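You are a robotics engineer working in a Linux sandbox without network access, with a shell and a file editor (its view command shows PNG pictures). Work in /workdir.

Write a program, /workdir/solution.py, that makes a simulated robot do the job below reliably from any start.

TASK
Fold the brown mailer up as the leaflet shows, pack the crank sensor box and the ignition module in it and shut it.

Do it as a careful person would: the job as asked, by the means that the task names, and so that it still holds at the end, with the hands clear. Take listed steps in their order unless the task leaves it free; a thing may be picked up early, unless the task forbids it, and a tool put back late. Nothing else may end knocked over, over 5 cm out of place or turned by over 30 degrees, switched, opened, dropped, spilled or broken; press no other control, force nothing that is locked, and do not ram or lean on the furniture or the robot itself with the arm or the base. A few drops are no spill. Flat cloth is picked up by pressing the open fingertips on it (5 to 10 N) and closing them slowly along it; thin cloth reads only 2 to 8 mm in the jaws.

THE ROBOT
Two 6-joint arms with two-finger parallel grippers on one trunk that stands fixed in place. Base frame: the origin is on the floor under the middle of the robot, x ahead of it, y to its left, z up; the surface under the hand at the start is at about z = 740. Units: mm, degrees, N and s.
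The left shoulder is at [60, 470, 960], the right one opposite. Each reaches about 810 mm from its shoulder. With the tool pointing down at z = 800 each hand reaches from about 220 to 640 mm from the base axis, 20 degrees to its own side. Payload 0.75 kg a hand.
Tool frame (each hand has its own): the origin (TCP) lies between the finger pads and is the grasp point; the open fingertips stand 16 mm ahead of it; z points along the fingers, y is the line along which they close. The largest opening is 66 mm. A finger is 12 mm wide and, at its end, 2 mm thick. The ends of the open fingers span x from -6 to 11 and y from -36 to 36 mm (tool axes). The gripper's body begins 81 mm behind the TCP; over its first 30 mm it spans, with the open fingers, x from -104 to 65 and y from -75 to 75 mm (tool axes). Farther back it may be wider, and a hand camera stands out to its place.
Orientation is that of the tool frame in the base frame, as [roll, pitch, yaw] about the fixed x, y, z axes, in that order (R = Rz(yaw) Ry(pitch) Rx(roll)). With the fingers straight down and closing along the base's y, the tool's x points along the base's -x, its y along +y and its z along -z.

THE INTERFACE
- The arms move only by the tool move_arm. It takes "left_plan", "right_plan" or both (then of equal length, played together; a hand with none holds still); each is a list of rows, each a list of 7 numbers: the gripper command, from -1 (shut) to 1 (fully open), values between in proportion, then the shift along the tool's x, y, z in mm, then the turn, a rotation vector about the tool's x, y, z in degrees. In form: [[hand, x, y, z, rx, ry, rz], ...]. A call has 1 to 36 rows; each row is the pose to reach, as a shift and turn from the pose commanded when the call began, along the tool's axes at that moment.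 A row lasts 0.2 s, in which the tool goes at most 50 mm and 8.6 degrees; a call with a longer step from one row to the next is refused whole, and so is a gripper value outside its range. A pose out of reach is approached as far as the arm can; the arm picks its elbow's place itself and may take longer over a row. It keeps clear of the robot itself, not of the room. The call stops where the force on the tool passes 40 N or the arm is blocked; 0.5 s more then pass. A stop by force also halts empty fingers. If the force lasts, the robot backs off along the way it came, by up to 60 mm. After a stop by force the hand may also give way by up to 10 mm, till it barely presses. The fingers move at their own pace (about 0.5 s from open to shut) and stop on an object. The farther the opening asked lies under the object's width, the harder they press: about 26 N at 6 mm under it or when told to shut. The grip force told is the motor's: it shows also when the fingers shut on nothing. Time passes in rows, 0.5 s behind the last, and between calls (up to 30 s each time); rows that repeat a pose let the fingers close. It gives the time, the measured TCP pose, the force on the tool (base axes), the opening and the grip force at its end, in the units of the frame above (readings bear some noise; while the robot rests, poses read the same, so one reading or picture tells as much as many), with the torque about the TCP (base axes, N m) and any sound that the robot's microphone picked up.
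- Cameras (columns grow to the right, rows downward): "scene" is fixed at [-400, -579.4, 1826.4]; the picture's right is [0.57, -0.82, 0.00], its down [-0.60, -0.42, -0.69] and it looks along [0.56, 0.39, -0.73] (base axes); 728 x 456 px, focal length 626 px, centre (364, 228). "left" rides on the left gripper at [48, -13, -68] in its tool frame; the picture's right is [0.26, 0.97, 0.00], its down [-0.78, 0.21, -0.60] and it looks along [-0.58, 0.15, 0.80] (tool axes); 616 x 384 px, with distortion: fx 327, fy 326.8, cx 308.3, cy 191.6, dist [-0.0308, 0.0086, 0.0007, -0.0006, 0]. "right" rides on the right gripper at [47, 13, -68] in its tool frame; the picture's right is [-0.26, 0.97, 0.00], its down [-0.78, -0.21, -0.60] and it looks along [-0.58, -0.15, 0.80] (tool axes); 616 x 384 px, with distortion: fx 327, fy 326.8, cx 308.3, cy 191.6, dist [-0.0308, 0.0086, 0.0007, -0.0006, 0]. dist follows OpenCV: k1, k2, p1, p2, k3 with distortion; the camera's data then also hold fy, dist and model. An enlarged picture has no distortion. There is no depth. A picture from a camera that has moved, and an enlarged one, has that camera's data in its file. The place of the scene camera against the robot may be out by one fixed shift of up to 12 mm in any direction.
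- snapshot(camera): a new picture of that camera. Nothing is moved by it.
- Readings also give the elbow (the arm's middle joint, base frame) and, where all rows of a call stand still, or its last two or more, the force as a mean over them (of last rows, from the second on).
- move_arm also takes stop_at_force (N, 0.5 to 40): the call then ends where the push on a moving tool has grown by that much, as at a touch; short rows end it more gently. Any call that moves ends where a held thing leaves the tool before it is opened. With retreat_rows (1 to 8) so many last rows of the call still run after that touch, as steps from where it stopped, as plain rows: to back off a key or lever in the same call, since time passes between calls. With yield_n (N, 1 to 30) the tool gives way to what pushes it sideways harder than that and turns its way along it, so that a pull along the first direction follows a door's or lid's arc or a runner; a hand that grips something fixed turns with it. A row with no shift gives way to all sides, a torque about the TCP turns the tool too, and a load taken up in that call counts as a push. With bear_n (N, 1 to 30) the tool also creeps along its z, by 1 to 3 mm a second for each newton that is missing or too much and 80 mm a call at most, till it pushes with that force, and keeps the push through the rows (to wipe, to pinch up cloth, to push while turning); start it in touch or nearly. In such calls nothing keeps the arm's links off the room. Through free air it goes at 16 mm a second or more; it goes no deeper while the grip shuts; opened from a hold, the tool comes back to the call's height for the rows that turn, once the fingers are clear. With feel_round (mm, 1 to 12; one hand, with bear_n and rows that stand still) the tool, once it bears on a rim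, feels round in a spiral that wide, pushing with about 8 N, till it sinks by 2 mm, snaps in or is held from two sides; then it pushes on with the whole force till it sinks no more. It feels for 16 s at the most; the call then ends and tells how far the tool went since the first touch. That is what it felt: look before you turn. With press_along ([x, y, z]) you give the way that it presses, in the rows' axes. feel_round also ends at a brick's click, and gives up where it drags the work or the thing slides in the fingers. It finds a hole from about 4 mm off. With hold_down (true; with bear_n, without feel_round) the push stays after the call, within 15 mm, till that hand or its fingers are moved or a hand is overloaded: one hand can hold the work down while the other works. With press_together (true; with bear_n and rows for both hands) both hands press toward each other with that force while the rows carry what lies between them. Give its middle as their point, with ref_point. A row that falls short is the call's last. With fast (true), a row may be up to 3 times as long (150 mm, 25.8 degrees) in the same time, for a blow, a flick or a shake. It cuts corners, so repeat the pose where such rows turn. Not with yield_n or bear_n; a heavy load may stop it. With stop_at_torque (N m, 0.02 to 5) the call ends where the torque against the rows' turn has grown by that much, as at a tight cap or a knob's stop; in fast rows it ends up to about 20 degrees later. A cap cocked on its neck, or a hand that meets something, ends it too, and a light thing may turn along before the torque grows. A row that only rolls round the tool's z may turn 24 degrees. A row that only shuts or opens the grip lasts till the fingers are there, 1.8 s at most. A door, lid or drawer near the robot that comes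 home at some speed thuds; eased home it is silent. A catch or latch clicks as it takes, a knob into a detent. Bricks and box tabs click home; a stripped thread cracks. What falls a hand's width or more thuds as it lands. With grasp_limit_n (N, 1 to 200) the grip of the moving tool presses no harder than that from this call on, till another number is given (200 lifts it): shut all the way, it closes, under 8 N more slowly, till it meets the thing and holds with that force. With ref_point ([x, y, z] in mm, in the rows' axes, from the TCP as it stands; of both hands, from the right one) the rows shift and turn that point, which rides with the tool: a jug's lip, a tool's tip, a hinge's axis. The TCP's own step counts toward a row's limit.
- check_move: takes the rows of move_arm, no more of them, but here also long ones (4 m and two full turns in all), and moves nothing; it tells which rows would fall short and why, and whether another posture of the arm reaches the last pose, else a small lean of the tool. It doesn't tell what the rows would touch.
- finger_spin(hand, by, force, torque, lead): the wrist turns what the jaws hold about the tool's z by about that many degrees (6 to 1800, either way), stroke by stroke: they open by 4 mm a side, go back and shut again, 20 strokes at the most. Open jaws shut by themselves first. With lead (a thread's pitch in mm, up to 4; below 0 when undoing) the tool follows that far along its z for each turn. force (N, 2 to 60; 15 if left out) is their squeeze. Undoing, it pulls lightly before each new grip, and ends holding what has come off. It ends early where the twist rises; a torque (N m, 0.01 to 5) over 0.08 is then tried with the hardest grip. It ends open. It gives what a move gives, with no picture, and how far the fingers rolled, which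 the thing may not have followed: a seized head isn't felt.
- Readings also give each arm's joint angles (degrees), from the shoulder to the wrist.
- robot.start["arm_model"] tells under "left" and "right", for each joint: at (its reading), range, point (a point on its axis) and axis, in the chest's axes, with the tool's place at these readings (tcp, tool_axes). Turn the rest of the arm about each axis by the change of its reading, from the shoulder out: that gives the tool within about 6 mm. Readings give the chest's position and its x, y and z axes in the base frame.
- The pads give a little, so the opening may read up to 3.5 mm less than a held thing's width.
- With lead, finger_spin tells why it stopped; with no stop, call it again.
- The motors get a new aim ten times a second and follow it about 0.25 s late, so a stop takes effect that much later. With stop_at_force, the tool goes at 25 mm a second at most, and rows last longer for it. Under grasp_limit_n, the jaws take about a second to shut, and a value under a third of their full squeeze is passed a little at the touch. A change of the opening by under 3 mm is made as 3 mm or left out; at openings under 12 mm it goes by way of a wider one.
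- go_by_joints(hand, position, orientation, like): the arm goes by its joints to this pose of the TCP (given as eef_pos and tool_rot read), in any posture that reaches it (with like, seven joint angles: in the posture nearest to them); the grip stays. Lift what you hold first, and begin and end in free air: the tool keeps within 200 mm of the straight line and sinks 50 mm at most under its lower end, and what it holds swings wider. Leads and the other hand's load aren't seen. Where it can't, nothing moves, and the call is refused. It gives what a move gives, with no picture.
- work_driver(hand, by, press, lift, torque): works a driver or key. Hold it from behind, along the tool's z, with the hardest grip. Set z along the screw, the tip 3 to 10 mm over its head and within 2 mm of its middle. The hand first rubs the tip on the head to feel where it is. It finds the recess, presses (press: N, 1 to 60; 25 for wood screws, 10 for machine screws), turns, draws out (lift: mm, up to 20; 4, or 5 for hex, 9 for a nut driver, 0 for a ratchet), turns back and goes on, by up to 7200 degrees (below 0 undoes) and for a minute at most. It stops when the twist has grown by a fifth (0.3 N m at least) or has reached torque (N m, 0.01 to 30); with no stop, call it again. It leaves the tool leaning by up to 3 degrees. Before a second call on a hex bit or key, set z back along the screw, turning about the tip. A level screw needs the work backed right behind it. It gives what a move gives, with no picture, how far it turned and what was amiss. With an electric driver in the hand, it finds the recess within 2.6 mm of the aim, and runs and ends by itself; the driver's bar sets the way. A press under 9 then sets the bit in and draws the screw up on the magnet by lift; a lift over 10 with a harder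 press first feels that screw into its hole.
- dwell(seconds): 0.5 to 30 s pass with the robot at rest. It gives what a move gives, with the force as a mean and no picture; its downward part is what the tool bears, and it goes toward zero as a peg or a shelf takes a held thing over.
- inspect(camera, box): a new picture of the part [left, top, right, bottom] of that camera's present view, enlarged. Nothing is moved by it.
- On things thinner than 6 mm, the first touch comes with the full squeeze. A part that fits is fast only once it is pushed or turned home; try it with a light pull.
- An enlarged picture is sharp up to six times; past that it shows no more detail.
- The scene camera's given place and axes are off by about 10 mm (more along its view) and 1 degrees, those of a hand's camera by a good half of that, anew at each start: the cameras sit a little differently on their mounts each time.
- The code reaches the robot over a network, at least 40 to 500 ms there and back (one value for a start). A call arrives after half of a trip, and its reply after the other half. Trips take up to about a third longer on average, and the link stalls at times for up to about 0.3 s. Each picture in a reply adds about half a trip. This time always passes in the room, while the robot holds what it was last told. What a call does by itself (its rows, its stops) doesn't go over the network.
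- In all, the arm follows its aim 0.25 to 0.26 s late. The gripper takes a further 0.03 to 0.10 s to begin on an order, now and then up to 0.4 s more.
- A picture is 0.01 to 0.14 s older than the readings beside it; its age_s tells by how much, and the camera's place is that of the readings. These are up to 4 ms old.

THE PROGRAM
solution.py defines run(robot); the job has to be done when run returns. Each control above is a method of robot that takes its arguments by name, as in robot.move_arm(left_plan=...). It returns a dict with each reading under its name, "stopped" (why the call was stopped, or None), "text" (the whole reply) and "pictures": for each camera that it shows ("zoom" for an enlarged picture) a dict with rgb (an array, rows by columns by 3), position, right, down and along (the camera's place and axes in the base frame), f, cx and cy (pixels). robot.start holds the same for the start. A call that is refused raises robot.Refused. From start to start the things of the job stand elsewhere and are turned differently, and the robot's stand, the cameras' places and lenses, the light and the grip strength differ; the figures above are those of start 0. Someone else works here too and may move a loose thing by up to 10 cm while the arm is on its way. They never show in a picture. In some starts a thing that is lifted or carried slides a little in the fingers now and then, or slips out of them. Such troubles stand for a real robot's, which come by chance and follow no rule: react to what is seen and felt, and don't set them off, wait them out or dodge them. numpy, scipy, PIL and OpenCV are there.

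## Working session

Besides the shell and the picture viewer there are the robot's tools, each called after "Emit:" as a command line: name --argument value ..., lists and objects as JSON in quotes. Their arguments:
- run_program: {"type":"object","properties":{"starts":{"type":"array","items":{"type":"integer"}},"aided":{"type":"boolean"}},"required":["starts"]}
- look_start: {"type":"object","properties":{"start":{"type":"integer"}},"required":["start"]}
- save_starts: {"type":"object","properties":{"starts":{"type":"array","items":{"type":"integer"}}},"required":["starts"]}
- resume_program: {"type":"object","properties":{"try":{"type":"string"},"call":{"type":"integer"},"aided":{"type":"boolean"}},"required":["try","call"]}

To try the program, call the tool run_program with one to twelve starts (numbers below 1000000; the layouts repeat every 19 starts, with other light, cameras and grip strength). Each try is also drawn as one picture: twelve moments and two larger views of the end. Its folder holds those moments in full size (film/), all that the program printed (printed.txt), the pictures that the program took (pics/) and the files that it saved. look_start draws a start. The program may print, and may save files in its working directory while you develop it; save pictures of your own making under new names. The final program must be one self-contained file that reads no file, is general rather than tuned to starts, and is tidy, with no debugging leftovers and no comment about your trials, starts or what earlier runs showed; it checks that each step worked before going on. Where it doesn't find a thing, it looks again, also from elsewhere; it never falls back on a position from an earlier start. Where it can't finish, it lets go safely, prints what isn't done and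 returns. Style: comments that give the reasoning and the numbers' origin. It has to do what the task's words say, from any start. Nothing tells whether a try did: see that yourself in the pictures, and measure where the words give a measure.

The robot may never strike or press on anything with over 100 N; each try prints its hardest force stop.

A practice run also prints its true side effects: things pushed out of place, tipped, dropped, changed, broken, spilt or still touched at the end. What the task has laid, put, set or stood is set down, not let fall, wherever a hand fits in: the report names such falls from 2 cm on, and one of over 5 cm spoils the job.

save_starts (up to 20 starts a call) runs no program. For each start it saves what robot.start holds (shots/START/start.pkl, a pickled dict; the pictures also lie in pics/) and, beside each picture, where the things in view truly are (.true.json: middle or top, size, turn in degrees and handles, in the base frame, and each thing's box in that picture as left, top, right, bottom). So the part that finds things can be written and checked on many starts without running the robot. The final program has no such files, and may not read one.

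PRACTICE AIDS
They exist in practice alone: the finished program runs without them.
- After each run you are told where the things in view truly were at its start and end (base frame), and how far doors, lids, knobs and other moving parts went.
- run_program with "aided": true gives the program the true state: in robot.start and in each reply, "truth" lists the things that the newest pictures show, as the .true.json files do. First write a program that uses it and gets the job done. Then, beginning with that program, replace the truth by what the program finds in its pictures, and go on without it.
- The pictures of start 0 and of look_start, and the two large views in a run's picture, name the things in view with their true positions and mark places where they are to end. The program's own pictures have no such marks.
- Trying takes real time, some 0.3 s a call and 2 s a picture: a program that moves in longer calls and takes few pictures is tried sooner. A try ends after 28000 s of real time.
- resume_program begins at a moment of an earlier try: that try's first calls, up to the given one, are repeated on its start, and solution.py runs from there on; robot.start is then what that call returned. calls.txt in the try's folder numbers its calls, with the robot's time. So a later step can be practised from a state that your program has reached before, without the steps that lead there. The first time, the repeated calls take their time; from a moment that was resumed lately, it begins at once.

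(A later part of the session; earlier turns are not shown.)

Emit:
run_program --starts '[57,58,62,66,69,70,73,68,60,63,65,72]' --aided true

```text
start 57: the program ran to its end; ended at 1265 s after 644 calls; force stops 0; side effects: none; picture: runs/065_start57/film.png
truly, at the start (base frame, mm): brown mailer middle [309.0, -155.0, 741.0], turned -57.0 degrees; crank sensor box middle [351.0, -497.0, 749.0], turned -80.0 degrees; brown mailer inside top [312.0, -153.0, 743.0], turned -57.0 degrees; ignition module middle [356.0, 252.0, 748.0], turned 79.0 degrees; brown mailer left back ear middle [317.0, -14.0, 741.0], turned to 0.0 degrees (shut 90.0, open 0.0); brown mailer left outer wall middle [241.0, -51.0, 741.0], turned to -0.0 degrees (shut 90.0, open 0.0); brown mailer left wall top middle [222.0, -21.0, 741.0], turned to 0.0 degrees (shut 90.0, open 0.0); brown mailer left inner wall middle [203.0, 7.0, 741.0], turned to 0.0 degrees (shut 90.0, open 0.0); brown mailer left lid wing middle [394.0, 25.0, 741.0], turned to 0.0 degrees (shut 90.0, open 0.0); brown mailer back wall middle [381.0, -109.0, 741.0], turned to -0.0 degrees (shut 90.0, open 0.0); brown mailer left front ear middle [176.0, -106.0, 741.0], turned to -0.0 degrees (shut 90.0, open 0.0); brown mailer lid middle [451.0, -63.0, 741.0], turned to -0.0 degrees (shut 90.0, open 0.0); brown mailer front wall middle [237.0, -202.0, 741.0], turned to 0.0 degrees (shut 90.0, open 0.0); brown mailer tuck flap middle [518.0, -20.0, 741.0], turned to -0.0 degrees (shut 90.0, open 0.0); brown mailer right back ear middle [441.0, -205.0, 741.0], turned to 0.0 degrees (shut 90.0, open 0.0); brown mailer right lid wing middle [508.0, -151.0, 741.0], turned to 0.0 degrees (shut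 90.0, open 0.0)
truly, at the end (base frame, mm): brown mailer middle [409.0, -2.0, 741.0], turned -92.0 degrees; crank sensor box middle [414.0, -33.0, 752.0], turned -1.0 degrees; brown mailer inside top [413.0, -2.0, 743.0], turned -92.0 degrees; ignition module middle [414.0, 31.0, 751.0], turned 178.0 degrees; brown mailer right wall top middle [405.0, -92.0, 805.0], turned to 90.0 degrees (shut 90.0, open 0.0); brown mailer left wall top middle [412.0, 89.0, 805.0], turned to 90.1 degrees (shut 90.0, open 0.0); brown mailer right outer wall middle [405.0, -95.0, 773.0], turned to 89.6 degrees (shut 90.0, open 0.0); brown mailer left outer wall middle [412.0, 92.0, 773.0], turned to 89.6 degrees (shut 90.0, open 0.0); brown mailer right inner wall middle [406.0, -88.0, 774.0], turned to 89.4 degrees (shut 90.0, open 0.0); brown mailer left inner wall middle [412.0, 85.0, 774.0], turned to 89.3 degrees (shut 90.0, open 0.0); brown mailer right lid wing middle [407.0, -83.0, 779.0], turned to 90.9 degrees (shut 90.0, open 0.0); brown mailer left lid wing middle [413.0, 80.0, 779.0], turned to 90.6 degrees (shut 90.0, open 0.0); brown mailer right back ear middle [435.0, -93.0, 771.0], turned to 89.5 degrees (shut 90.0, open 0.0); brown mailer lid middle [409.0, -2.0, 802.0], turned to 91.5 degrees (shut 90.0, open 0.0); brown mailer tuck flap middle [358.0, 0.0, 772.0], turned to 88.1 degrees (shut 90.0, open 0.0); brown mailer front wall middle [354.0, 0.0, 773.0], turned to 89.3 degrees (shut 90.0, open 0.0)
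truly, parts that move: brown mailer left back ear turns from 90 (shut) to 0 (open) degrees: 0 at the start, -32.7 to 156.2 on the way, 89.5 at the end; brown mailer left outer wall turns from 90 (shut) to 0 (open) degrees: -0 at the start, -0.3 to 90.4 on the way, 89.6 at the end; brown mailer left wall top turns from 90 (shut) to 0 (open) degrees: 0 at the start, -0.2 to 99.2 on the way, 90.1 at the end; brown mailer left inner wall turns from 90 (shut) to 0 (open) degrees: 0 at the start, 0 to 107.2 on the way, 89.3 at the end; brown mailer left lid wing turns from 90 (shut) to 0 (open) degrees: 0 at the start, 0 to 154.1 on the way, 90.6 at the end; brown mailer back wall turns from 90 (shut) to 0 (open) degrees: -0 at the start, -0 to 149.6 on the way, 91 at the end; brown mailer left front ear turns from 90 (shut) to 0 (open) degrees: -0 at the start, -21.6 to 156.9 on the way, 89.5 at the end; brown mailer lid turns from 90 (shut) to 0 (open) degrees: -0 at the start, -1.7 to 91.5 on the way, 91.5 at the end
Trying again: the ignition module has gone
The mailer is folded, packed and shut.

start 58: the program ran to its end; ended at 1308 s after 635 calls; force stops 0; side effects: none; picture: runs/065_start58/film.png
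truly, at the start (base frame, mm): brown mailer middle [354.0, -11.0, 741.0], turned -97.0 degrees; crank sensor box middle [348.0, -336.0, 749.0], turned 139.0 degrees; brown mailer inside top [358.0, -11.0, 743.0], turned -97.0 degrees; ignition module middle [453.0, 235.0, 750.0], turned -117.0 degrees; brown mailer left outer wall middle [368.0, 113.0, 741.0], turned to -0.0 degrees (shut 90.0, open 0.0); brown mailer left front ear middle [283.0, 112.0, 742.0], turned to -0.0 degrees (shut 90.0, open 0.0); brown mailer left wall top middle [372.0, 148.0, 741.0], turned to -0.0 degrees (shut 90.0, open 0.0); brown mailer left inner wall middle [376.0, 182.0, 741.0], turned to -0.0 degrees (shut 90.0, open 0.0); brown mailer left back ear middle [450.0, 93.0, 741.0], turned to 0.0 degrees (shut 90.0, open 0.0); brown mailer front wall middle [269.0, -1.0, 742.0], turned to -0.0 degrees (shut 90.0, open 0.0); brown mailer right lid wing middle [511.0, -134.0, 741.0], turned to 0.0 degrees (shut 90.0, open 0.0); brown mailer right inner wall middle [332.0, -204.0, 741.0], turned to 0.0 degrees (shut 90.0, open 0.0); brown mailer right back ear middle [425.0, -133.0, 741.0], turned to 0.0 degrees (shut 90.0, open 0.0); brown mailer back wall middle [439.0, -20.0, 741.0], turned to 0.0 degrees (shut 90.0, open 0.0); brown mailer right outer wall middle [340.0, -135.0, 741.0], turned to -0.0 degrees (shut 90.0, open 0.0); brown mailer left lid wing middle [534.0, 75.0, 741.0], turned to 0.0 degrees (shut 90.0, open 0.0)
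truly, at the end (base frame, mm): brown mailer middle [411.0, 5.0, 741.0], turned -92.0 degrees; crank sensor box middle [414.0, -26.0, 752.0], turned 179.0 degrees; brown mailer inside top [415.0, 5.0, 743.0], turned -92.0 degrees; ignition module middle [414.0, 37.0, 751.0], turned -2.0 degrees; brown mailer right wall top middle [408.0, -85.0, 805.0], turned to 89.4 degrees (shut 90.0, open 0.0); brown mailer left wall top middle [414.0, 95.0, 804.0], turned to 90.8 degrees (shut 90.0, open 0.0); brown mailer right outer wall middle [407.0, -89.0, 773.0], turned to 89.6 degrees (shut 90.0, open 0.0); brown mailer left outer wall middle [414.0, 98.0, 773.0], turned to 89.6 degrees (shut 90.0, open 0.0); brown mailer right inner wall middle [408.0, -82.0, 774.0], turned to 90.0 degrees (shut 90.0, open 0.0); brown mailer right lid wing middle [409.0, -77.0, 779.0], turned to 91.3 degrees (shut 90.0, open 0.0); brown mailer left inner wall middle [413.0, 91.0, 773.0], turned to 88.6 degrees (shut 90.0, open 0.0); brown mailer left lid wing middle [415.0, 86.0, 779.0], turned to 90.6 degrees (shut 90.0, open 0.0); brown mailer lid middle [411.0, 5.0, 802.0], turned to 91.5 degrees (shut 90.0, open 0.0); brown mailer tuck flap middle [359.0, 6.0, 772.0], turned to 88.1 degrees (shut 90.0, open 0.0); brown mailer front wall middle [356.0, 7.0, 773.0], turned to 89.4 degrees (shut 90.0, open 0.0); brown mailer back wall middle [464.0, 3.0, 773.0], turned to 91.0 degrees (shut 90.0, open 0.0)
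truly, parts that move: brown mailer left outer wall turns from 90 (shut) to 0 (open) degrees: -0 at the start, -0.3 to 90.4 on the way, 89.6 at the end; brown mailer left front ear turns from 90 (shut) to 0 (open) degrees: -0 at the start, -27.8 to 158.2 on the way, 89.5 at the end; brown mailer left wall top turns from 90 (shut) to 0 (open) degrees: -0 at the start, -0.2 to 98.6 on the way, 90.8 at the end; brown mailer left inner wall turns from 90 (shut) to 0 (open) degrees: -0 at the start, -0 to 107.5 on the way, 88.6 at the end; brown mailer left back ear turns from 90 (shut) to 0 (open) degrees: 0 at the start, -34.4 to 158.4 on the way, 89.5 at the end; brown mailer front wall turns from 90 (shut) to 0 (open) degrees: -0 at the start, -0 to 148.3 on the way, 89.4 at the end; brown mailer right lid wing turns from 90 (shut) to 0 (open) degrees: 0 at the start, -18.8 to 155 on the way, 91.3 at the end; brown mailer right inner wall turns from 90 (shut) to 0 (open) degrees: 0 at the start, 0 to 109.8 on the way, 90 at the end
Trying again: the ignition module is not in the hand
The mailer is folded, packed and shut.

start 62: the program ran to its end; ended at 1323 s after 627 calls; force stops 0; side effects: none; picture: runs/065_start62/film.png
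truly, at the start (base frame, mm): brown mailer middle [270.0, 51.0, 741.0], turned -87.0 degrees; crank sensor box middle [347.0, -348.0, 749.0], turned 85.0 degrees; brown mailer inside top [274.0, 52.0, 743.0], turned -87.0 degrees; ignition module middle [398.0, 285.0, 748.0], turned -151.0 degrees; brown mailer right back ear middle [360.0, -57.0, 741.0], turned to 0.0 degrees (shut 90.0, open 0.0); brown mailer right wall top middle [279.0, -108.0, 741.0], turned to 0.0 degrees (shut 90.0, open 0.0); brown mailer right outer wall middle [277.0, -73.0, 741.0], turned to -0.0 degrees (shut 90.0, open 0.0); brown mailer right inner wall middle [281.0, -142.0, 741.0], turned to 0.0 degrees (shut 90.0, open 0.0); brown mailer right lid wing middle [445.0, -44.0, 741.0], turned to 0.0 degrees (shut 90.0, open 0.0); brown mailer back wall middle [355.0, 56.0, 741.0], turned to -0.0 degrees (shut 90.0, open 0.0); brown mailer right front ear middle [192.0, -67.0, 741.0], turned to -0.0 degrees (shut 90.0, open 0.0); brown mailer lid middle [439.0, 61.0, 741.0], turned to -0.0 degrees (shut 90.0, open 0.0); brown mailer left outer wall middle [262.0, 176.0, 741.0], turned to -0.0 degrees (shut 90.0, open 0.0); brown mailer front wall middle [185.0, 47.0, 741.0], turned to 0.0 degrees (shut 90.0, open 0.0); brown mailer left wall top middle [260.0, 211.0, 741.0], turned to 0.0 degrees (shut 90.0, open 0.0); brown mailer left front ear middle [179.0, 160.0, 741.0], turned to -0.0 degrees (shut 90.0, open 0.0)
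truly, at the end (base frame, mm): brown mailer middle [407.0, -2.0, 741.0], turned -92.0 degrees; crank sensor box middle [409.0, -31.0, 752.0], turned 0.0 degrees; brown mailer inside top [411.0, -2.0, 743.0], turned -92.0 degrees; ignition module middle [414.0, 25.0, 751.0], turned 177.0 degrees; brown mailer right wall top middle [403.0, -92.0, 805.0], turned to 88.9 degrees (shut 90.0, open 0.0); brown mailer left wall top middle [411.0, 88.0, 805.0], turned to 88.4 degrees (shut 90.0, open 0.0); brown mailer right outer wall middle [403.0, -96.0, 773.0], turned to 89.6 degrees (shut 90.0, open 0.0); brown mailer left outer wall middle [411.0, 91.0, 773.0], turned to 89.6 degrees (shut 90.0, open 0.0); brown mailer right inner wall middle [403.0, -88.0, 774.0], turned to 90.4 degrees (shut 90.0, open 0.0); brown mailer right lid wing middle [405.0, -83.0, 779.0], turned to 92.1 degrees (shut 90.0, open 0.0); brown mailer left inner wall middle [411.0, 84.0, 774.0], turned to 91.0 degrees (shut 90.0, open 0.0); brown mailer right back ear middle [433.0, -93.0, 771.0], turned to 89.5 degrees (shut 90.0, open 0.0); brown mailer left lid wing middle [412.0, 79.0, 779.0], turned to 91.2 degrees (shut 90.0, open 0.0); brown mailer lid middle [408.0, -2.0, 802.0], turned to 91.5 degrees (shut 90.0, open 0.0); brown mailer tuck flap middle [356.0, 0.0, 772.0], turned to 88.1 degrees (shut 90.0, open 0.0); brown mailer front wall middle [353.0, 0.0, 773.0], turned to 89.3 degrees (shut 90.0, open 0.0)
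truly, parts that move: brown mailer right back ear turns from 90 (shut) to 0 (open) degrees: 0 at the start, -35.8 to 160 on the way, 89.5 at the end; brown mailer right wall top turns from 90 (shut) to 0 (open) degrees: 0 at the start, -0.2 to 98.5 on the way, 88.9 at the end; brown mailer right outer wall turns from 90 (shut) to 0 (open) degrees: -0 at the start, -0.1 to 90.5 on the way, 89.6 at the end; brown mailer right inner wall turns from 90 (shut) to 0 (open) degrees: 0 at the start, 0 to 110.9 on the way, 90.4 at the end; brown mailer right lid wing turns from 90 (shut) to 0 (open) degrees: 0 at the start, -19.2 to 156.5 on the way, 92.1 at the end; brown mailer back wall turns from 90 (shut) to 0 (open) degrees: -0 at the start, -0 to 150 on the way, 91 at the end; brown mailer right front ear turns from 90 (shut) to 0 (open) degrees: -0 at the start, -28.1 to 157.3 on the way, 89.5 at the end; brown mailer lid turns from 90 (shut) to 0 (open) degrees: -0 at the start, -1.6 to 91.5 on the way, 91.5 at the end
The mailer is folded, packed and shut.

start 66: the program ran to its end; ended at 1077 s after 616 calls; force stops 0; side effects: none; picture: runs/065_start66/film.png
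truly, at the start (base frame, mm): brown mailer middle [369.0, -103.0, 741.0], turned -95.0 degrees; crank sensor box middle [471.0, -358.0, 749.0], turned -122.0 degrees; brown mailer inside top [373.0, -103.0, 743.0], turned -95.0 degrees; ignition module middle [452.0, 157.0, 748.0], turned 115.0 degrees; brown mailer left outer wall middle [381.0, 22.0, 741.0], turned to -0.0 degrees (shut 90.0, open 0.0); brown mailer left wall top middle [384.0, 56.0, 741.0], turned to 0.0 degrees (shut 90.0, open 0.0); brown mailer left front ear middle [296.0, 18.0, 741.0], turned to -0.0 degrees (shut 90.0, open 0.0); brown mailer left inner wall middle [387.0, 90.0, 741.0], turned to 0.0 degrees (shut 90.0, open 0.0); brown mailer right outer wall middle [358.0, -227.0, 741.0], turned to -0.0 degrees (shut 90.0, open 0.0); brown mailer right wall top middle [355.0, -262.0, 741.0], turned to 0.0 degrees (shut 90.0, open 0.0); brown mailer right back ear middle [443.0, -224.0, 741.0], turned to 0.0 degrees (shut 90.0, open 0.0); brown mailer right inner wall middle [352.0, -296.0, 741.0], turned to 0.0 degrees (shut 90.0, open 0.0); brown mailer left back ear middle [463.0, 3.0, 741.0], turned to 0.0 degrees (shut 90.0, open 0.0); brown mailer right front ear middle [275.0, -209.0, 741.0], turned to -0.0 degrees (shut 90.0, open 0.0); brown mailer front wall middle [284.0, -95.0, 741.0], turned to 0.0 degrees (shut 90.0, open 0.0); brown mailer right lid wing middle [529.0, -223.0, 741.0], turned to 0.0 degrees (shut 90.0, open 0.0)
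truly, at the end (base frame, mm): brown mailer middle [420.0, 2.0, 741.0], turned -93.0 degrees; crank sensor box middle [424.0, -27.0, 752.0], turned 179.0 degrees; brown mailer inside top [424.0, 2.0, 743.0], turned -93.0 degrees; ignition module middle [425.0, 31.0, 751.0], turned 177.0 degrees; brown mailer left wall top middle [425.0, 92.0, 805.0], turned to 88.3 degrees (shut 90.0, open 0.0); brown mailer right wall top middle [415.0, -88.0, 804.0], turned to 90.5 degrees (shut 90.0, open 0.0); brown mailer left outer wall middle [425.0, 95.0, 773.0], turned to 89.6 degrees (shut 90.0, open 0.0); brown mailer right outer wall middle [415.0, -91.0, 773.0], turned to 89.6 degrees (shut 90.0, open 0.0); brown mailer left inner wall middle [425.0, 88.0, 774.0], turned to 91.0 degrees (shut 90.0, open 0.0); brown mailer right inner wall middle [415.0, -84.0, 773.0], turned to 88.8 degrees (shut 90.0, open 0.0); brown mailer left lid wing middle [426.0, 84.0, 779.0], turned to 90.0 degrees (shut 90.0, open 0.0); brown mailer right lid wing middle [417.0, -80.0, 779.0], turned to 90.4 degrees (shut 90.0, open 0.0); brown mailer lid middle [421.0, 2.0, 802.0], turned to 91.5 degrees (shut 90.0, open 0.0); brown mailer tuck flap middle [369.0, 5.0, 772.0], turned to 88.1 degrees (shut 90.0, open 0.0); brown mailer front wall middle [366.0, 5.0, 773.0], turned to 89.3 degrees (shut 90.0, open 0.0); brown mailer back wall middle [473.0, -1.0, 773.0], turned to 91.0 degrees (shut 90.0, open 0.0)
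truly, parts that move: brown mailer left outer wall turns from 90 (shut) to 0 (open) degrees: -0 at the start, -0.2 to 90.4 on the way, 89.6 at the end; brown mailer left wall top turns from 90 (shut) to 0 (open) degrees: 0 at the start, -0.2 to 98.3 on the way, 88.3 at the end; brown mailer left front ear turns from 90 (shut) to 0 (open) degrees: -0 at the start, -26 to 157.8 on the way, 89.5 at the end; brown mailer left inner wall turns from 90 (shut) to 0 (open) degrees: 0 at the start, 0 to 107.4 on the way, 91 at the end; brown mailer right outer wall turns from 90 (shut) to 0 (open) degrees: -0 at the start, -0.1 to 90.4 on the way, 89.6 at the end; brown mailer right wall top turns from 90 (shut) to 0 (open) degrees: 0 at the start, -0.2 to 99.2 on the way, 90.5 at the end; brown mailer right back ear turns from 90 (shut) to 0 (open) degrees: 0 at the start, -37.9 to 155.6 on the way, 89.5 at the end; brown mailer right inner wall turns from 90 (shut) to 0 (open) degrees: 0 at the start, 0 to 102 on the way, 88.8 at the end
The mailer is folded, packed and shut.

start 69: the program ran to its end; ended at 1124 s after 614 calls; force stops 0; side effects: none; picture: runs/065_start69/film.png
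truly, at the start (base frame, mm): brown mailer middle [349.0, -58.0, 741.0], turned -87.0 degrees; crank sensor box middle [336.0, -364.0, 749.0], turned 153.0 degrees; brown mailer inside top [353.0, -57.0, 743.0], turned -87.0 degrees; ignition module middle [399.0, 300.0, 748.0], turned -128.0 degrees; brown mailer left inner wall middle [338.0, 136.0, 742.0], turned to -0.0 degrees (shut 90.0, open 0.0); brown mailer left wall top middle [340.0, 102.0, 742.0], turned to -0.0 degrees (shut 90.0, open 0.0); brown mailer left outer wall middle [342.0, 67.0, 742.0], turned to -0.0 degrees (shut 90.0, open 0.0); brown mailer left front ear middle [259.0, 51.0, 742.0], turned to -0.0 degrees (shut 90.0, open 0.0); brown mailer left back ear middle [427.0, 60.0, 741.0], turned to 0.0 degrees (shut 90.0, open 0.0); brown mailer right inner wall middle [359.0, -252.0, 741.0], turned to -0.0 degrees (shut 90.0, open 0.0); brown mailer right wall top middle [358.0, -217.0, 741.0], turned to -0.0 degrees (shut 90.0, open 0.0); brown mailer right outer wall middle [356.0, -183.0, 741.0], turned to -0.0 degrees (shut 90.0, open 0.0); brown mailer right front ear middle [271.0, -176.0, 741.0], turned to -0.0 degrees (shut 90.0, open 0.0); brown mailer right back ear middle [439.0, -167.0, 741.0], turned to 0.0 degrees (shut 90.0, open 0.0); brown mailer left lid wing middle [513.0, 57.0, 741.0], turned to 0.0 degrees (shut 90.0, open 0.0); brown mailer front wall middle [264.0, -62.0, 741.0], turned to 0.0 degrees (shut 90.0, open 0.0)
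truly, at the end (base frame, mm): brown mailer middle [411.0, -1.0, 741.0], turned -91.0 degrees; crank sensor box middle [413.0, -30.0, 752.0], turned -180.0 degrees; brown mailer inside top [415.0, -1.0, 743.0], turned -91.0 degrees; ignition module middle [419.0, 27.0, 751.0], turned 179.0 degrees; brown mailer left wall top middle [413.0, 89.0, 805.0], turned to 89.2 degrees (shut 90.0, open 0.0); brown mailer right wall top middle [409.0, -91.0, 805.0], turned to 87.2 degrees (shut 90.0, open 0.0); brown mailer left outer wall middle [413.0, 92.0, 773.0], turned to 89.6 degrees (shut 90.0, open 0.0); brown mailer right outer wall middle [409.0, -95.0, 773.0], turned to 89.6 degrees (shut 90.0, open 0.0); brown mailer left inner wall middle [413.0, 85.0, 774.0], turned to 90.1 degrees (shut 90.0, open 0.0); brown mailer left lid wing middle [414.0, 81.0, 779.0], turned to 90.7 degrees (shut 90.0, open 0.0); brown mailer right inner wall middle [409.0, -87.0, 774.0], turned to 92.1 degrees (shut 90.0, open 0.0); brown mailer right lid wing middle [411.0, -83.0, 779.0], turned to 89.1 degrees (shut 90.0, open 0.0); brown mailer lid middle [411.0, -1.0, 802.0], turned to 91.5 degrees (shut 90.0, open 0.0); brown mailer tuck flap middle [360.0, 0.0, 772.0], turned to 88.1 degrees (shut 90.0, open 0.0); brown mailer front wall middle [357.0, 0.0, 773.0], turned to 89.4 degrees (shut 90.0, open 0.0); brown mailer back wall middle [464.0, -2.0, 773.0], turned to 91.0 degrees (shut 90.0, open 0.0)
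truly, parts that move: brown mailer left inner wall turns from 90 (shut) to 0 (open) degrees: -0 at the start, -0 to 108.3 on the way, 90.1 at the end; brown mailer left wall top turns from 90 (shut) to 0 (open) degrees: -0 at the start, -0.2 to 99.2 on the way, 89.2 at the end; brown mailer left outer wall turns from 90 (shut) to 0 (open) degrees: -0 at the start, -0.4 to 90.4 on the way, 89.6 at the end; brown mailer left front ear turns from 90 (shut) to 0 (open) degrees: -0 at the start, -26 to 155.7 on the way, 89.5 at the end; brown mailer left back ear turns from 90 (shut) to 0 (open) degrees: 0 at the start, -40.2 to 155.9 on the way, 89.5 at the end; brown mailer right inner wall turns from 90 (shut) to 0 (open) degrees: -0 at the start, -0 to 111.8 on the way, 92.1 at the end; brown mailer right wall top turns from 90 (shut) to 0 (open) degrees: -0 at the start, -0.3 to 94.8 on the way, 87.2 at the end; brown mailer right outer wall turns from 90 (shut) to 0 (open) degrees: -0 at the start, -0.1 to 90.5 on the way, 89.6 at the end
The mailer is folded, packed and shut.

start 70: the program ran to its end; ended at 1135 s after 619 calls; force stops 0; side effects: none; picture: runs/065_start70/film.png
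truly, at the start (base frame, mm): brown mailer middle [341.0, -84.0, 741.0], turned -99.0 degrees; crank sensor box middle [390.0, -412.0, 749.0], turned -66.0 degrees; brown mailer inside top [344.0, -85.0, 743.0], turned -99.0 degrees; ignition module middle [284.0, 171.0, 748.0], turned -10.0 degrees; brown mailer right inner wall middle [311.0, -276.0, 741.0], turned to 0.0 degrees (shut 90.0, open 0.0); brown mailer right wall top middle [317.0, -242.0, 741.0], turned to 0.0 degrees (shut 90.0, open 0.0); brown mailer right outer wall middle [322.0, -208.0, 741.0], turned to -0.0 degrees (shut 90.0, open 0.0); brown mailer left front ear middle [274.0, 41.0, 741.0], turned to -0.0 degrees (shut 90.0, open 0.0); brown mailer right back ear middle [407.0, -209.0, 741.0], turned to 0.0 degrees (shut 90.0, open 0.0); brown mailer left outer wall middle [359.0, 39.0, 741.0], turned to -0.0 degrees (shut 90.0, open 0.0); brown mailer right front ear middle [240.0, -184.0, 741.0], turned to -0.0 degrees (shut 90.0, open 0.0); brown mailer left wall top middle [364.0, 74.0, 741.0], turned to 0.0 degrees (shut 90.0, open 0.0); brown mailer left inner wall middle [370.0, 108.0, 741.0], turned to 0.0 degrees (shut 90.0, open 0.0); brown mailer front wall middle [256.0, -72.0, 741.0], turned to 0.0 degrees (shut 90.0, open 0.0); brown mailer right lid wing middle [492.0, -214.0, 741.0], turned to 0.0 degrees (shut 90.0, open 0.0); brown mailer left back ear middle [441.0, 15.0, 741.0], turned to 0.0 degrees (shut 90.0, open 0.0)
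truly, at the end (base frame, mm): brown mailer middle [414.0, 4.0, 741.0], turned -91.0 degrees; crank sensor box middle [417.0, -28.0, 752.0], turned -1.0 degrees; brown mailer inside top [418.0, 4.0, 743.0], turned -91.0 degrees; ignition module middle [418.0, 32.0, 751.0], turned -1.0 degrees; brown mailer right wall top middle [412.0, -86.0, 805.0], turned to 89.5 degrees (shut 90.0, open 0.0); brown mailer left wall top middle [416.0, 94.0, 805.0], turned to 89.1 degrees (shut 90.0, open 0.0); brown mailer right outer wall middle [412.0, -90.0, 773.0], turned to 89.6 degrees (shut 90.0, open 0.0); brown mailer left outer wall middle [416.0, 97.0, 773.0], turned to 89.6 degrees (shut 90.0, open 0.0); brown mailer right inner wall middle [412.0, -83.0, 774.0], turned to 89.9 degrees (shut 90.0, open 0.0); brown mailer left inner wall middle [416.0, 90.0, 774.0], turned to 90.3 degrees (shut 90.0, open 0.0); brown mailer right lid wing middle [413.0, -78.0, 779.0], turned to 91.4 degrees (shut 90.0, open 0.0); brown mailer left lid wing middle [417.0, 86.0, 779.0], turned to 90.4 degrees (shut 90.0, open 0.0); brown mailer right back ear middle [442.0, -87.0, 771.0], turned to 89.5 degrees (shut 90.0, open 0.0); brown mailer lid middle [415.0, 4.0, 802.0], turned to 91.5 degrees (shut 90.0, open 0.0); brown mailer tuck flap middle [363.0, 5.0, 772.0], turned to 88.1 degrees (shut 90.0, open 0.0); brown mailer front wall middle [360.0, 5.0, 773.0], turned to 89.3 degrees (shut 90.0, open 0.0)
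truly, parts that move: brown mailer right inner wall turns from 90 (shut) to 0 (open) degrees: 0 at the start, 0 to 111.3 on the way, 89.9 at the end; brown mailer right wall top turns from 90 (shut) to 0 (open) degrees: 0 at the start, -0.2 to 93.7 on the way, 89.5 at the end; brown mailer right outer wall turns from 90 (shut) to 0 (open) degrees: -0 at the start, -0.1 to 91.1 on the way, 89.6 at the end; brown mailer left front ear turns from 90 (shut) to 0 (open) degrees: -0 at the start, -25.2 to 159.5 on the way, 89.5 at the end; brown mailer right back ear turns from 90 (shut) to 0 (open) degrees: 0 at the start, -36.2 to 159.2 on the way, 89.5 at the end; brown mailer left outer wall turns from 90 (shut) to 0 (open) degrees: -0 at the start, -0.1 to 90.4 on the way, 89.6 at the end; brown mailer right front ear turns from 90 (shut) to 0 (open) degrees: -0 at the start, -25.2 to 160.1 on the way, 89.5 at the end; brown mailer left wall top turns from 90 (shut) to 0 (open) degrees: 0 at the start, -0.2 to 99 on the way, 89.1 at the end
The mailer is folded, packed and shut.

start 73: the program ran to its end; ended at 1081 s after 644 calls; force stops 0; side effects: none; picture: runs/065_start73/film.png
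truly, at the start (base frame, mm): brown mailer middle [323.0, -103.0, 741.0], turned -64.0 degrees; crank sensor box middle [415.0, -456.0, 749.0], turned 39.0 degrees; brown mailer inside top [327.0, -101.0, 743.0], turned -64.0 degrees; ignition module middle [367.0, 175.0, 748.0], turned -56.0 degrees; brown mailer left back ear middle [350.0, 36.0, 741.0], turned to 0.0 degrees (shut 90.0, open 0.0); brown mailer back wall middle [401.0, -66.0, 741.0], turned to -0.0 degrees (shut 90.0, open 0.0); brown mailer left outer wall middle [269.0, 10.0, 741.0], turned to -0.0 degrees (shut 90.0, open 0.0); brown mailer left wall top middle [254.0, 42.0, 741.0], turned to 0.0 degrees (shut 90.0, open 0.0); brown mailer left lid wing middle [431.0, 65.0, 741.0], turned to 0.0 degrees (shut 90.0, open 0.0); brown mailer lid middle [476.0, -30.0, 741.0], turned to -0.0 degrees (shut 90.0, open 0.0); brown mailer left inner wall middle [240.0, 72.0, 741.0], turned to 0.0 degrees (shut 90.0, open 0.0); brown mailer left front ear middle [198.0, -36.0, 741.0], turned to -0.0 degrees (shut 90.0, open 0.0); brown mailer front wall middle [246.0, -139.0, 741.0], turned to 0.0 degrees (shut 90.0, open 0.0); brown mailer right inner wall middle [407.0, -278.0, 741.0], turned to 0.0 degrees (shut 90.0, open 0.0); brown mailer right wall top middle [392.0, -247.0, 741.0], turned to 0.0 degrees (shut 90.0, open 0.0); brown mailer right back ear middle [448.0, -169.0, 741.0], turned to 0.0 degrees (shut 90.0, open 0.0)
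truly, at the end (base frame, mm): brown mailer middle [408.0, 6.0, 741.0], turned -92.0 degrees; crank sensor box middle [413.0, -23.0, 752.0], turned 0.0 degrees; brown mailer inside top [412.0, 6.0, 743.0], turned -92.0 degrees; ignition module middle [406.0, 40.0, 751.0], turned -2.0 degrees; brown mailer right wall top middle [405.0, -84.0, 805.0], turned to 89.5 degrees (shut 90.0, open 0.0); brown mailer left wall top middle [410.0, 96.0, 805.0], turned to 88.3 degrees (shut 90.0, open 0.0); brown mailer right outer wall middle [405.0, -87.0, 773.0], turned to 89.6 degrees (shut 90.0, open 0.0); brown mailer left outer wall middle [410.0, 100.0, 773.0], turned to 89.6 degrees (shut 90.0, open 0.0); brown mailer right inner wall middle [405.0, -80.0, 774.0], turned to 89.8 degrees (shut 90.0, open 0.0); brown mailer right lid wing middle [407.0, -76.0, 779.0], turned to 90.6 degrees (shut 90.0, open 0.0); brown mailer right back ear middle [435.0, -85.0, 771.0], turned to 89.5 degrees (shut 90.0, open 0.0); brown mailer left inner wall middle [410.0, 93.0, 774.0], turned to 91.0 degrees (shut 90.0, open 0.0); brown mailer left lid wing middle [411.0, 88.0, 779.0], turned to 89.7 degrees (shut 90.0, open 0.0); brown mailer lid middle [408.0, 6.0, 802.0], turned to 91.5 degrees (shut 90.0, open 0.0); brown mailer tuck flap middle [357.0, 8.0, 772.0], turned to 88.1 degrees (shut 90.0, open 0.0); brown mailer front wall middle [353.0, 8.0, 773.0], turned to 89.3 degrees (shut 90.0, open 0.0)
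truly, parts that move: brown mailer left back ear turns from 90 (shut) to 0 (open) degrees: 0 at the start, -37.5 to 156.8 on the way, 89.5 at the end; brown mailer back wall turns from 90 (shut) to 0 (open) degrees: -0 at the start, -0 to 150.4 on the way, 91 at the end; brown mailer left outer wall turns from 90 (shut) to 0 (open) degrees: -0 at the start, -0.2 to 90.4 on the way, 89.6 at the end; brown mailer left wall top turns from 90 (shut) to 0 (open) degrees: 0 at the start, -0.1 to 98.2 on the way, 88.3 at the end; brown mailer left lid wing turns from 90 (shut) to 0 (open) degrees: 0 at the start, 0 to 153.7 on the way, 89.7 at the end; brown mailer lid turns from 90 (shut) to 0 (open) degrees: -0 at the start, -2.1 to 91.5 on the way, 91.5 at the end; brown mailer left inner wall turns from 90 (shut) to 0 (open) degrees: 0 at the start, 0 to 110.7 on the way, 91 at the end; brown mailer left front ear turns from 90 (shut) to 0 (open) degrees: -0 at the start, -27.7 to 154 on the way, 89.5 at the end
Trying again: the ignition module is not in the hand
The mailer is folded, packed and shut.

start 68: the program ran to its end; ended at 1201 s after 608 calls; force stops 0; side effects: none; picture: runs/065_start68/film.png
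truly, at the start (base frame, mm): brown mailer middle [349.0, 74.0, 741.0], turned -115.0 degrees; crank sensor box middle [452.0, -296.0, 749.0], turned 178.0 degrees; brown mailer inside top [352.0, 72.0, 743.0], turned -115.0 degrees; ignition module middle [326.0, 415.0, 748.0], turned -97.0 degrees; brown mailer right back ear middle [376.0, -65.0, 741.0], turned to 0.0 degrees (shut 90.0, open 0.0); brown mailer right outer wall middle [295.0, -39.0, 741.0], turned to -0.0 degrees (shut 90.0, open 0.0); brown mailer right wall top middle [280.0, -71.0, 741.0], turned to 0.0 degrees (shut 90.0, open 0.0); brown mailer right inner wall middle [265.0, -102.0, 741.0], turned to 0.0 degrees (shut 90.0, open 0.0); brown mailer back wall middle [426.0, 37.0, 741.0], turned to -0.0 degrees (shut 90.0, open 0.0); brown mailer right lid wing middle [457.0, -94.0, 741.0], turned to 0.0 degrees (shut 90.0, open 0.0); brown mailer right front ear middle [224.0, 7.0, 741.0], turned to -0.0 degrees (shut 90.0, open 0.0); brown mailer left inner wall middle [432.0, 249.0, 741.0], turned to 0.0 degrees (shut 90.0, open 0.0); brown mailer left wall top middle [418.0, 218.0, 741.0], turned to 0.0 degrees (shut 90.0, open 0.0); brown mailer lid middle [502.0, 1.0, 741.0], turned to -0.0 degrees (shut 90.0, open 0.0); brown mailer front wall middle [272.0, 110.0, 741.0], turned to 0.0 degrees (shut 90.0, open 0.0); brown mailer left front ear middle [322.0, 213.0, 741.0], turned to -0.0 degrees (shut 90.0, open 0.0)
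truly, at the end (base frame, mm): brown mailer middle [415.0, 4.0, 741.0], turned -92.0 degrees; crank sensor box middle [415.0, -28.0, 752.0], turned -180.0 degrees; brown mailer inside top [419.0, 4.0, 743.0], turned -92.0 degrees; ignition module middle [417.0, 35.0, 751.0], turned -1.0 degrees; brown mailer right wall top middle [412.0, -86.0, 805.0], turned to 89.6 degrees (shut 90.0, open 0.0); brown mailer left wall top middle [417.0, 94.0, 805.0], turned to 89.7 degrees (shut 90.0, open 0.0); brown mailer right outer wall middle [412.0, -90.0, 773.0], turned to 89.6 degrees (shut 90.0, open 0.0); brown mailer left outer wall middle [417.0, 97.0, 773.0], turned to 89.6 degrees (shut 90.0, open 0.0); brown mailer right inner wall middle [412.0, -83.0, 774.0], turned to 89.7 degrees (shut 90.0, open 0.0); brown mailer right lid wing middle [414.0, -78.0, 779.0], turned to 91.3 degrees (shut 90.0, open 0.0); brown mailer left inner wall middle [417.0, 90.0, 774.0], turned to 89.6 degrees (shut 90.0, open 0.0); brown mailer left lid wing middle [418.0, 86.0, 779.0], turned to 90.1 degrees (shut 90.0, open 0.0); brown mailer right back ear middle [442.0, -87.0, 771.0], turned to 89.5 degrees (shut 90.0, open 0.0); brown mailer lid middle [415.0, 4.0, 802.0], turned to 91.5 degrees (shut 90.0, open 0.0); brown mailer tuck flap middle [363.0, 5.0, 772.0], turned to 88.1 degrees (shut 90.0, open 0.0); brown mailer front wall middle [360.0, 5.0, 773.0], turned to 89.3 degrees (shut 90.0, open 0.0)
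truly, parts that move: brown mailer right back ear turns from 90 (shut) to 0 (open) degrees: 0 at the start, -32.5 to 151.9 on the way, 89.5 at the end; brown mailer right outer wall turns from 90 (shut) to 0 (open) degrees: -0 at the start, -0.1 to 90.4 on the way, 89.6 at the end; brown mailer right wall top turns from 90 (shut) to 0 (open) degrees: 0 at the start, -0.2 to 97.3 on the way, 89.6 at the end; brown mailer right inner wall turns from 90 (shut) to 0 (open) degrees: 0 at the start, 0 to 103.5 on the way, 89.7 at the end; brown mailer back wall turns from 90 (shut) to 0 (open) degrees: -0 at the start, -0 to 149.3 on the way, 91 at the end; brown mailer right lid wing turns from 90 (shut) to 0 (open) degrees: 0 at the start, -19 to 156.5 on the way, 91.3 at the end; brown mailer right front ear turns from 90 (shut) to 0 (open) degrees: -0 at the start, -27.5 to 161.3 on the way, 89.5 at the end; brown mailer left inner wall turns from 90 (shut) to 0 (open) degrees: 0 at the start, 0 to 100.4 on the way, 89.6 at the end
The mailer is folded, packed and shut.

start 60: the program ran to its end; ended at 1296 s after 629 calls; force stops 0; side effects: none; picture: runs/065_start60/film.png
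truly, at the start (base frame, mm): brown mailer middle [356.0, 113.0, 741.0], turned -88.0 degrees; crank sensor box middle [495.0, -188.0, 749.0], turned -142.0 degrees; brown mailer inside top [360.0, 113.0, 743.0], turned -88.0 degrees; brown mailer right wall top middle [362.0, -47.0, 741.0], turned to 0.0 degrees (shut 90.0, open 0.0); brown mailer right inner wall middle [363.0, -81.0, 741.0], turned to 0.0 degrees (shut 90.0, open 0.0); brown mailer right outer wall middle [360.0, -12.0, 741.0], turned to -0.0 degrees (shut 90.0, open 0.0); brown mailer right front ear middle [276.0, -4.0, 741.0], turned to -0.0 degrees (shut 90.0, open 0.0); brown mailer right back ear middle [444.0, 2.0, 741.0], turned to 0.0 degrees (shut 90.0, open 0.0); brown mailer left inner wall middle [348.0, 307.0, 741.0], turned to 0.0 degrees (shut 90.0, open 0.0); brown mailer left back ear middle [435.0, 230.0, 741.0], turned to 0.0 degrees (shut 90.0, open 0.0); brown mailer left wall top middle [350.0, 273.0, 741.0], turned to 0.0 degrees (shut 90.0, open 0.0); brown mailer left lid wing middle [521.0, 224.0, 741.0], turned to 0.0 degrees (shut 90.0, open 0.0); brown mailer left outer wall middle [351.0, 238.0, 741.0], turned to -0.0 degrees (shut 90.0, open 0.0); brown mailer front wall middle [270.0, 110.0, 741.0], turned to 0.0 degrees (shut 90.0, open 0.0); brown mailer right lid wing middle [529.0, 14.0, 741.0], turned to 0.0 degrees (shut 90.0, open 0.0); brown mailer back wall middle [441.0, 116.0, 741.0], turned to -0.0 degrees (shut 90.0, open 0.0)
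truly, at the end (base frame, mm): brown mailer middle [419.0, 1.0, 741.0], turned -92.0 degrees; crank sensor box middle [423.0, -28.0, 752.0], turned 179.0 degrees; brown mailer inside top [423.0, 1.0, 743.0], turned -92.0 degrees; ignition module middle [428.0, 32.0, 751.0], turned 178.0 degrees; brown mailer right wall top middle [416.0, -89.0, 805.0], turned to 88.3 degrees (shut 90.0, open 0.0); brown mailer left wall top middle [422.0, 92.0, 805.0], turned to 88.4 degrees (shut 90.0, open 0.0); brown mailer right outer wall middle [416.0, -92.0, 773.0], turned to 89.6 degrees (shut 90.0, open 0.0); brown mailer left outer wall middle [422.0, 95.0, 773.0], turned to 89.6 degrees (shut 90.0, open 0.0); brown mailer right inner wall middle [416.0, -85.0, 774.0], turned to 91.0 degrees (shut 90.0, open 0.0); brown mailer right lid wing middle [418.0, -81.0, 779.0], turned to 90.3 degrees (shut 90.0, open 0.0); brown mailer left inner wall middle [422.0, 88.0, 774.0], turned to 90.9 degrees (shut 90.0, open 0.0); brown mailer left lid wing middle [423.0, 83.0, 779.0], turned to 91.9 degrees (shut 90.0, open 0.0); brown mailer lid middle [420.0, 1.0, 802.0], turned to 91.5 degrees (shut 90.0, open 0.0); brown mailer tuck flap middle [368.0, 3.0, 772.0], turned to 88.1 degrees (shut 90.0, open 0.0); brown mailer front wall middle [365.0, 3.0, 773.0], turned to 89.4 degrees (shut 90.0, open 0.0); brown mailer back wall middle [473.0, 0.0, 773.0], turned to 91.0 degrees (shut 90.0, open 0.0)
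truly, parts that move: brown mailer right wall top turns from 90 (shut) to 0 (open) degrees: 0 at the start, -0.2 to 97.4 on the way, 88.3 at the end; brown mailer right inner wall turns from 90 (shut) to 0 (open) degrees: 0 at the start, 0 to 110.7 on the way, 91 at the end; brown mailer right outer wall turns from 90 (shut) to 0 (open) degrees: -0 at the start, -0.1 to 90.5 on the way, 89.6 at the end; brown mailer right front ear turns from 90 (shut) to 0 (open) degrees: -0 at the start, -27.8 to 158.5 on the way, 89.5 at the end; brown mailer right back ear turns from 90 (shut) to 0 (open) degrees: 0 at the start, -32.9 to 159.6 on the way, 89.5 at the end; brown mailer left inner wall turns from 90 (shut) to 0 (open) degrees: 0 at the start, 0 to 110.7 on the way, 90.9 at the end; brown mailer left back ear turns from 90 (shut) to 0 (open) degrees: 0 at the start, -32.9 to 159.7 on the way, 89.5 at the end; brown mailer left wall top turns from 90 (shut) to 0 (open) degrees: 0 at the start, -0.3 to 99 on the way, 88.4 at the end
The mailer is folded, packed and shut.

start 63: the program ran to its end; ended at 1094 s after 604 calls; force stops 0; side effects: none; picture: runs/065_start63/film.png
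truly, at the start (base frame, mm): brown mailer middle [293.0, 96.0, 741.0], turned -64.0 degrees; crank sensor box middle [520.0, -202.0, 749.0], turned -31.0 degrees; brown mailer inside top [297.0, 98.0, 743.0], turned -64.0 degrees; ignition module middle [289.0, 438.0, 748.0], turned -126.0 degrees; brown mailer right front ear middle [267.0, -43.0, 741.0], turned to -0.0 degrees (shut 90.0, open 0.0); brown mailer left lid wing middle [400.0, 265.0, 741.0], turned to 0.0 degrees (shut 90.0, open 0.0); brown mailer right outer wall middle [348.0, -16.0, 741.0], turned to -0.0 degrees (shut 90.0, open 0.0); brown mailer right wall top middle [363.0, -48.0, 741.0], turned to 0.0 degrees (shut 90.0, open 0.0); brown mailer right inner wall middle [378.0, -79.0, 741.0], turned to 0.0 degrees (shut 90.0, open 0.0); brown mailer front wall middle [217.0, 59.0, 741.0], turned to 0.0 degrees (shut 90.0, open 0.0); brown mailer left back ear middle [319.0, 235.0, 741.0], turned to 0.0 degrees (shut 90.0, open 0.0); brown mailer right back ear middle [419.0, 30.0, 741.0], turned to 0.0 degrees (shut 90.0, open 0.0); brown mailer tuck flap middle [518.0, 205.0, 741.0], turned to -0.0 degrees (shut 90.0, open 0.0); brown mailer lid middle [446.0, 170.0, 741.0], turned to -0.0 degrees (shut 90.0, open 0.0); brown mailer back wall middle [371.0, 133.0, 741.0], turned to -0.0 degrees (shut 90.0, open 0.0); brown mailer left inner wall middle [209.0, 271.0, 741.0], turned to 0.0 degrees (shut 90.0, open 0.0)
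truly, at the end (base frame, mm): brown mailer middle [400.0, 0.0, 741.0], turned -93.0 degrees; crank sensor box middle [401.0, -28.0, 752.0], turned -2.0 degrees; brown mailer inside top [404.0, 0.0, 743.0], turned -93.0 degrees; ignition module middle [406.0, 29.0, 751.0], turned 177.0 degrees; brown mailer left wall top middle [405.0, 90.0, 805.0], turned to 88.9 degrees (shut 90.0, open 0.0); brown mailer right wall top middle [395.0, -90.0, 805.0], turned to 88.4 degrees (shut 90.0, open 0.0); brown mailer left outer wall middle [405.0, 94.0, 773.0], turned to 89.6 degrees (shut 90.0, open 0.0); brown mailer right outer wall middle [395.0, -93.0, 773.0], turned to 89.6 degrees (shut 90.0, open 0.0); brown mailer left inner wall middle [404.0, 87.0, 774.0], turned to 90.4 degrees (shut 90.0, open 0.0); brown mailer left lid wing middle [405.0, 82.0, 779.0], turned to 90.5 degrees (shut 90.0, open 0.0); brown mailer right inner wall middle [396.0, -86.0, 774.0], turned to 90.9 degrees (shut 90.0, open 0.0); brown mailer right lid wing middle [397.0, -81.0, 779.0], turned to 91.1 degrees (shut 90.0, open 0.0); brown mailer lid middle [400.0, 0.0, 802.0], turned to 91.5 degrees (shut 90.0, open 0.0); brown mailer tuck flap middle [349.0, 3.0, 772.0], turned to 88.1 degrees (shut 90.0, open 0.0); brown mailer front wall middle [346.0, 3.0, 773.0], turned to 89.3 degrees (shut 90.0, open 0.0); brown mailer back wall middle [453.0, -2.0, 773.0], turned to 91.0 degrees (shut 90.0, open 0.0)
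truly, parts that move: brown mailer right front ear turns from 90 (shut) to 0 (open) degrees: -0 at the start, -26 to 156.2 on the way, 89.5 at the end; brown mailer left lid wing turns from 90 (shut) to 0 (open) degrees: 0 at the start, -3 to 154.9 on the way, 90.5 at the end; brown mailer right outer wall turns from 90 (shut) to 0 (open) degrees: -0 at the start, -0 to 90.4 on the way, 89.6 at the end; brown mailer right wall top turns from 90 (shut) to 0 (open) degrees: 0 at the start, -0.2 to 98.2 on the way, 88.4 at the end; brown mailer right inner wall turns from 90 (shut) to 0 (open) degrees: 0 at the start, 0 to 110.7 on the way, 90.9 at the end; brown mailer front wall turns from 90 (shut) to 0 (open) degrees: 0 at the start, 0 to 147.7 on the way, 89.3 at the end; brown mailer left back ear turns from 90 (shut) to 0 (open) degrees: 0 at the start, -40.1 to 155.9 on the way, 89.5 at the end; brown mailer right back ear turns from 90 (shut) to 0 (open) degrees: 0 at the start, -40.1 to 156 on the way, 89.5 at the end
The mailer is folded, packed and shut.

start 65: the program ran to its end; ended at 1096 s after 647 calls; force stops 0; side effects: none; picture: runs/065_start65/film.png
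truly, at the start (base frame, mm): brown mailer middle [344.0, 110.0, 741.0], turned -126.0 degrees; crank sensor box middle [400.0, -240.0, 749.0], turned 130.0 degrees; brown mailer inside top [347.0, 108.0, 743.0], turned -126.0 degrees; ignition module middle [366.0, 478.0, 748.0], turned -14.0 degrees; brown mailer right outer wall middle [271.0, 8.0, 741.0], turned to -0.0 degrees (shut 90.0, open 0.0); brown mailer right wall top middle [250.0, -20.0, 741.0], turned to 0.0 degrees (shut 90.0, open 0.0); brown mailer right back ear middle [346.0, -32.0, 741.0], turned to 0.0 degrees (shut 90.0, open 0.0); brown mailer right inner wall middle [230.0, -48.0, 741.0], turned to 0.0 degrees (shut 90.0, open 0.0); brown mailer right front ear middle [209.0, 67.0, 741.0], turned to -0.0 degrees (shut 90.0, open 0.0); brown mailer back wall middle [413.0, 60.0, 741.0], turned to -0.0 degrees (shut 90.0, open 0.0); brown mailer right lid wing middle [420.0, -74.0, 741.0], turned to 0.0 degrees (shut 90.0, open 0.0); brown mailer front wall middle [274.0, 160.0, 741.0], turned to 0.0 degrees (shut 90.0, open 0.0); brown mailer lid middle [481.0, 11.0, 741.0], turned to -0.0 degrees (shut 90.0, open 0.0); brown mailer left back ear middle [478.0, 153.0, 741.0], turned to 0.0 degrees (shut 90.0, open 0.0); brown mailer left front ear middle [342.0, 251.0, 741.0], turned to -0.0 degrees (shut 90.0, open 0.0); brown mailer left outer wall middle [417.0, 211.0, 741.0], turned to -0.0 degrees (shut 90.0, open 0.0)
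truly, at the end (base frame, mm): brown mailer middle [426.0, 1.0, 741.0], turned -92.0 degrees; crank sensor box middle [424.0, -31.0, 752.0], turned 179.0 degrees; brown mailer inside top [430.0, 1.0, 743.0], turned -92.0 degrees; ignition module middle [431.0, 34.0, 751.0], turned -2.0 degrees; brown mailer right wall top middle [423.0, -89.0, 805.0], turned to 88.9 degrees (shut 90.0, open 0.0); brown mailer left wall top middle [429.0, 91.0, 805.0], turned to 87.8 degrees (shut 90.0, open 0.0); brown mailer right outer wall middle [423.0, -92.0, 773.0], turned to 89.6 degrees (shut 90.0, open 0.0); brown mailer left outer wall middle [429.0, 95.0, 773.0], turned to 89.6 degrees (shut 90.0, open 0.0); brown mailer right inner wall middle [423.0, -85.0, 774.0], turned to 90.5 degrees (shut 90.0, open 0.0); brown mailer right lid wing middle [424.0, -80.0, 779.0], turned to 91.2 degrees (shut 90.0, open 0.0); brown mailer left inner wall middle [428.0, 88.0, 774.0], turned to 91.5 degrees (shut 90.0, open 0.0); brown mailer left lid wing middle [430.0, 83.0, 779.0], turned to 91.2 degrees (shut 90.0, open 0.0); brown mailer lid middle [426.0, 1.0, 802.0], turned to 91.5 degrees (shut 90.0, open 0.0); brown mailer tuck flap middle [374.0, 3.0, 772.0], turned to 88.1 degrees (shut 90.0, open 0.0); brown mailer front wall middle [371.0, 3.0, 773.0], turned to 89.3 degrees (shut 90.0, open 0.0); brown mailer back wall middle [479.0, -1.0, 773.0], turned to 91.0 degrees (shut 90.0, open 0.0)
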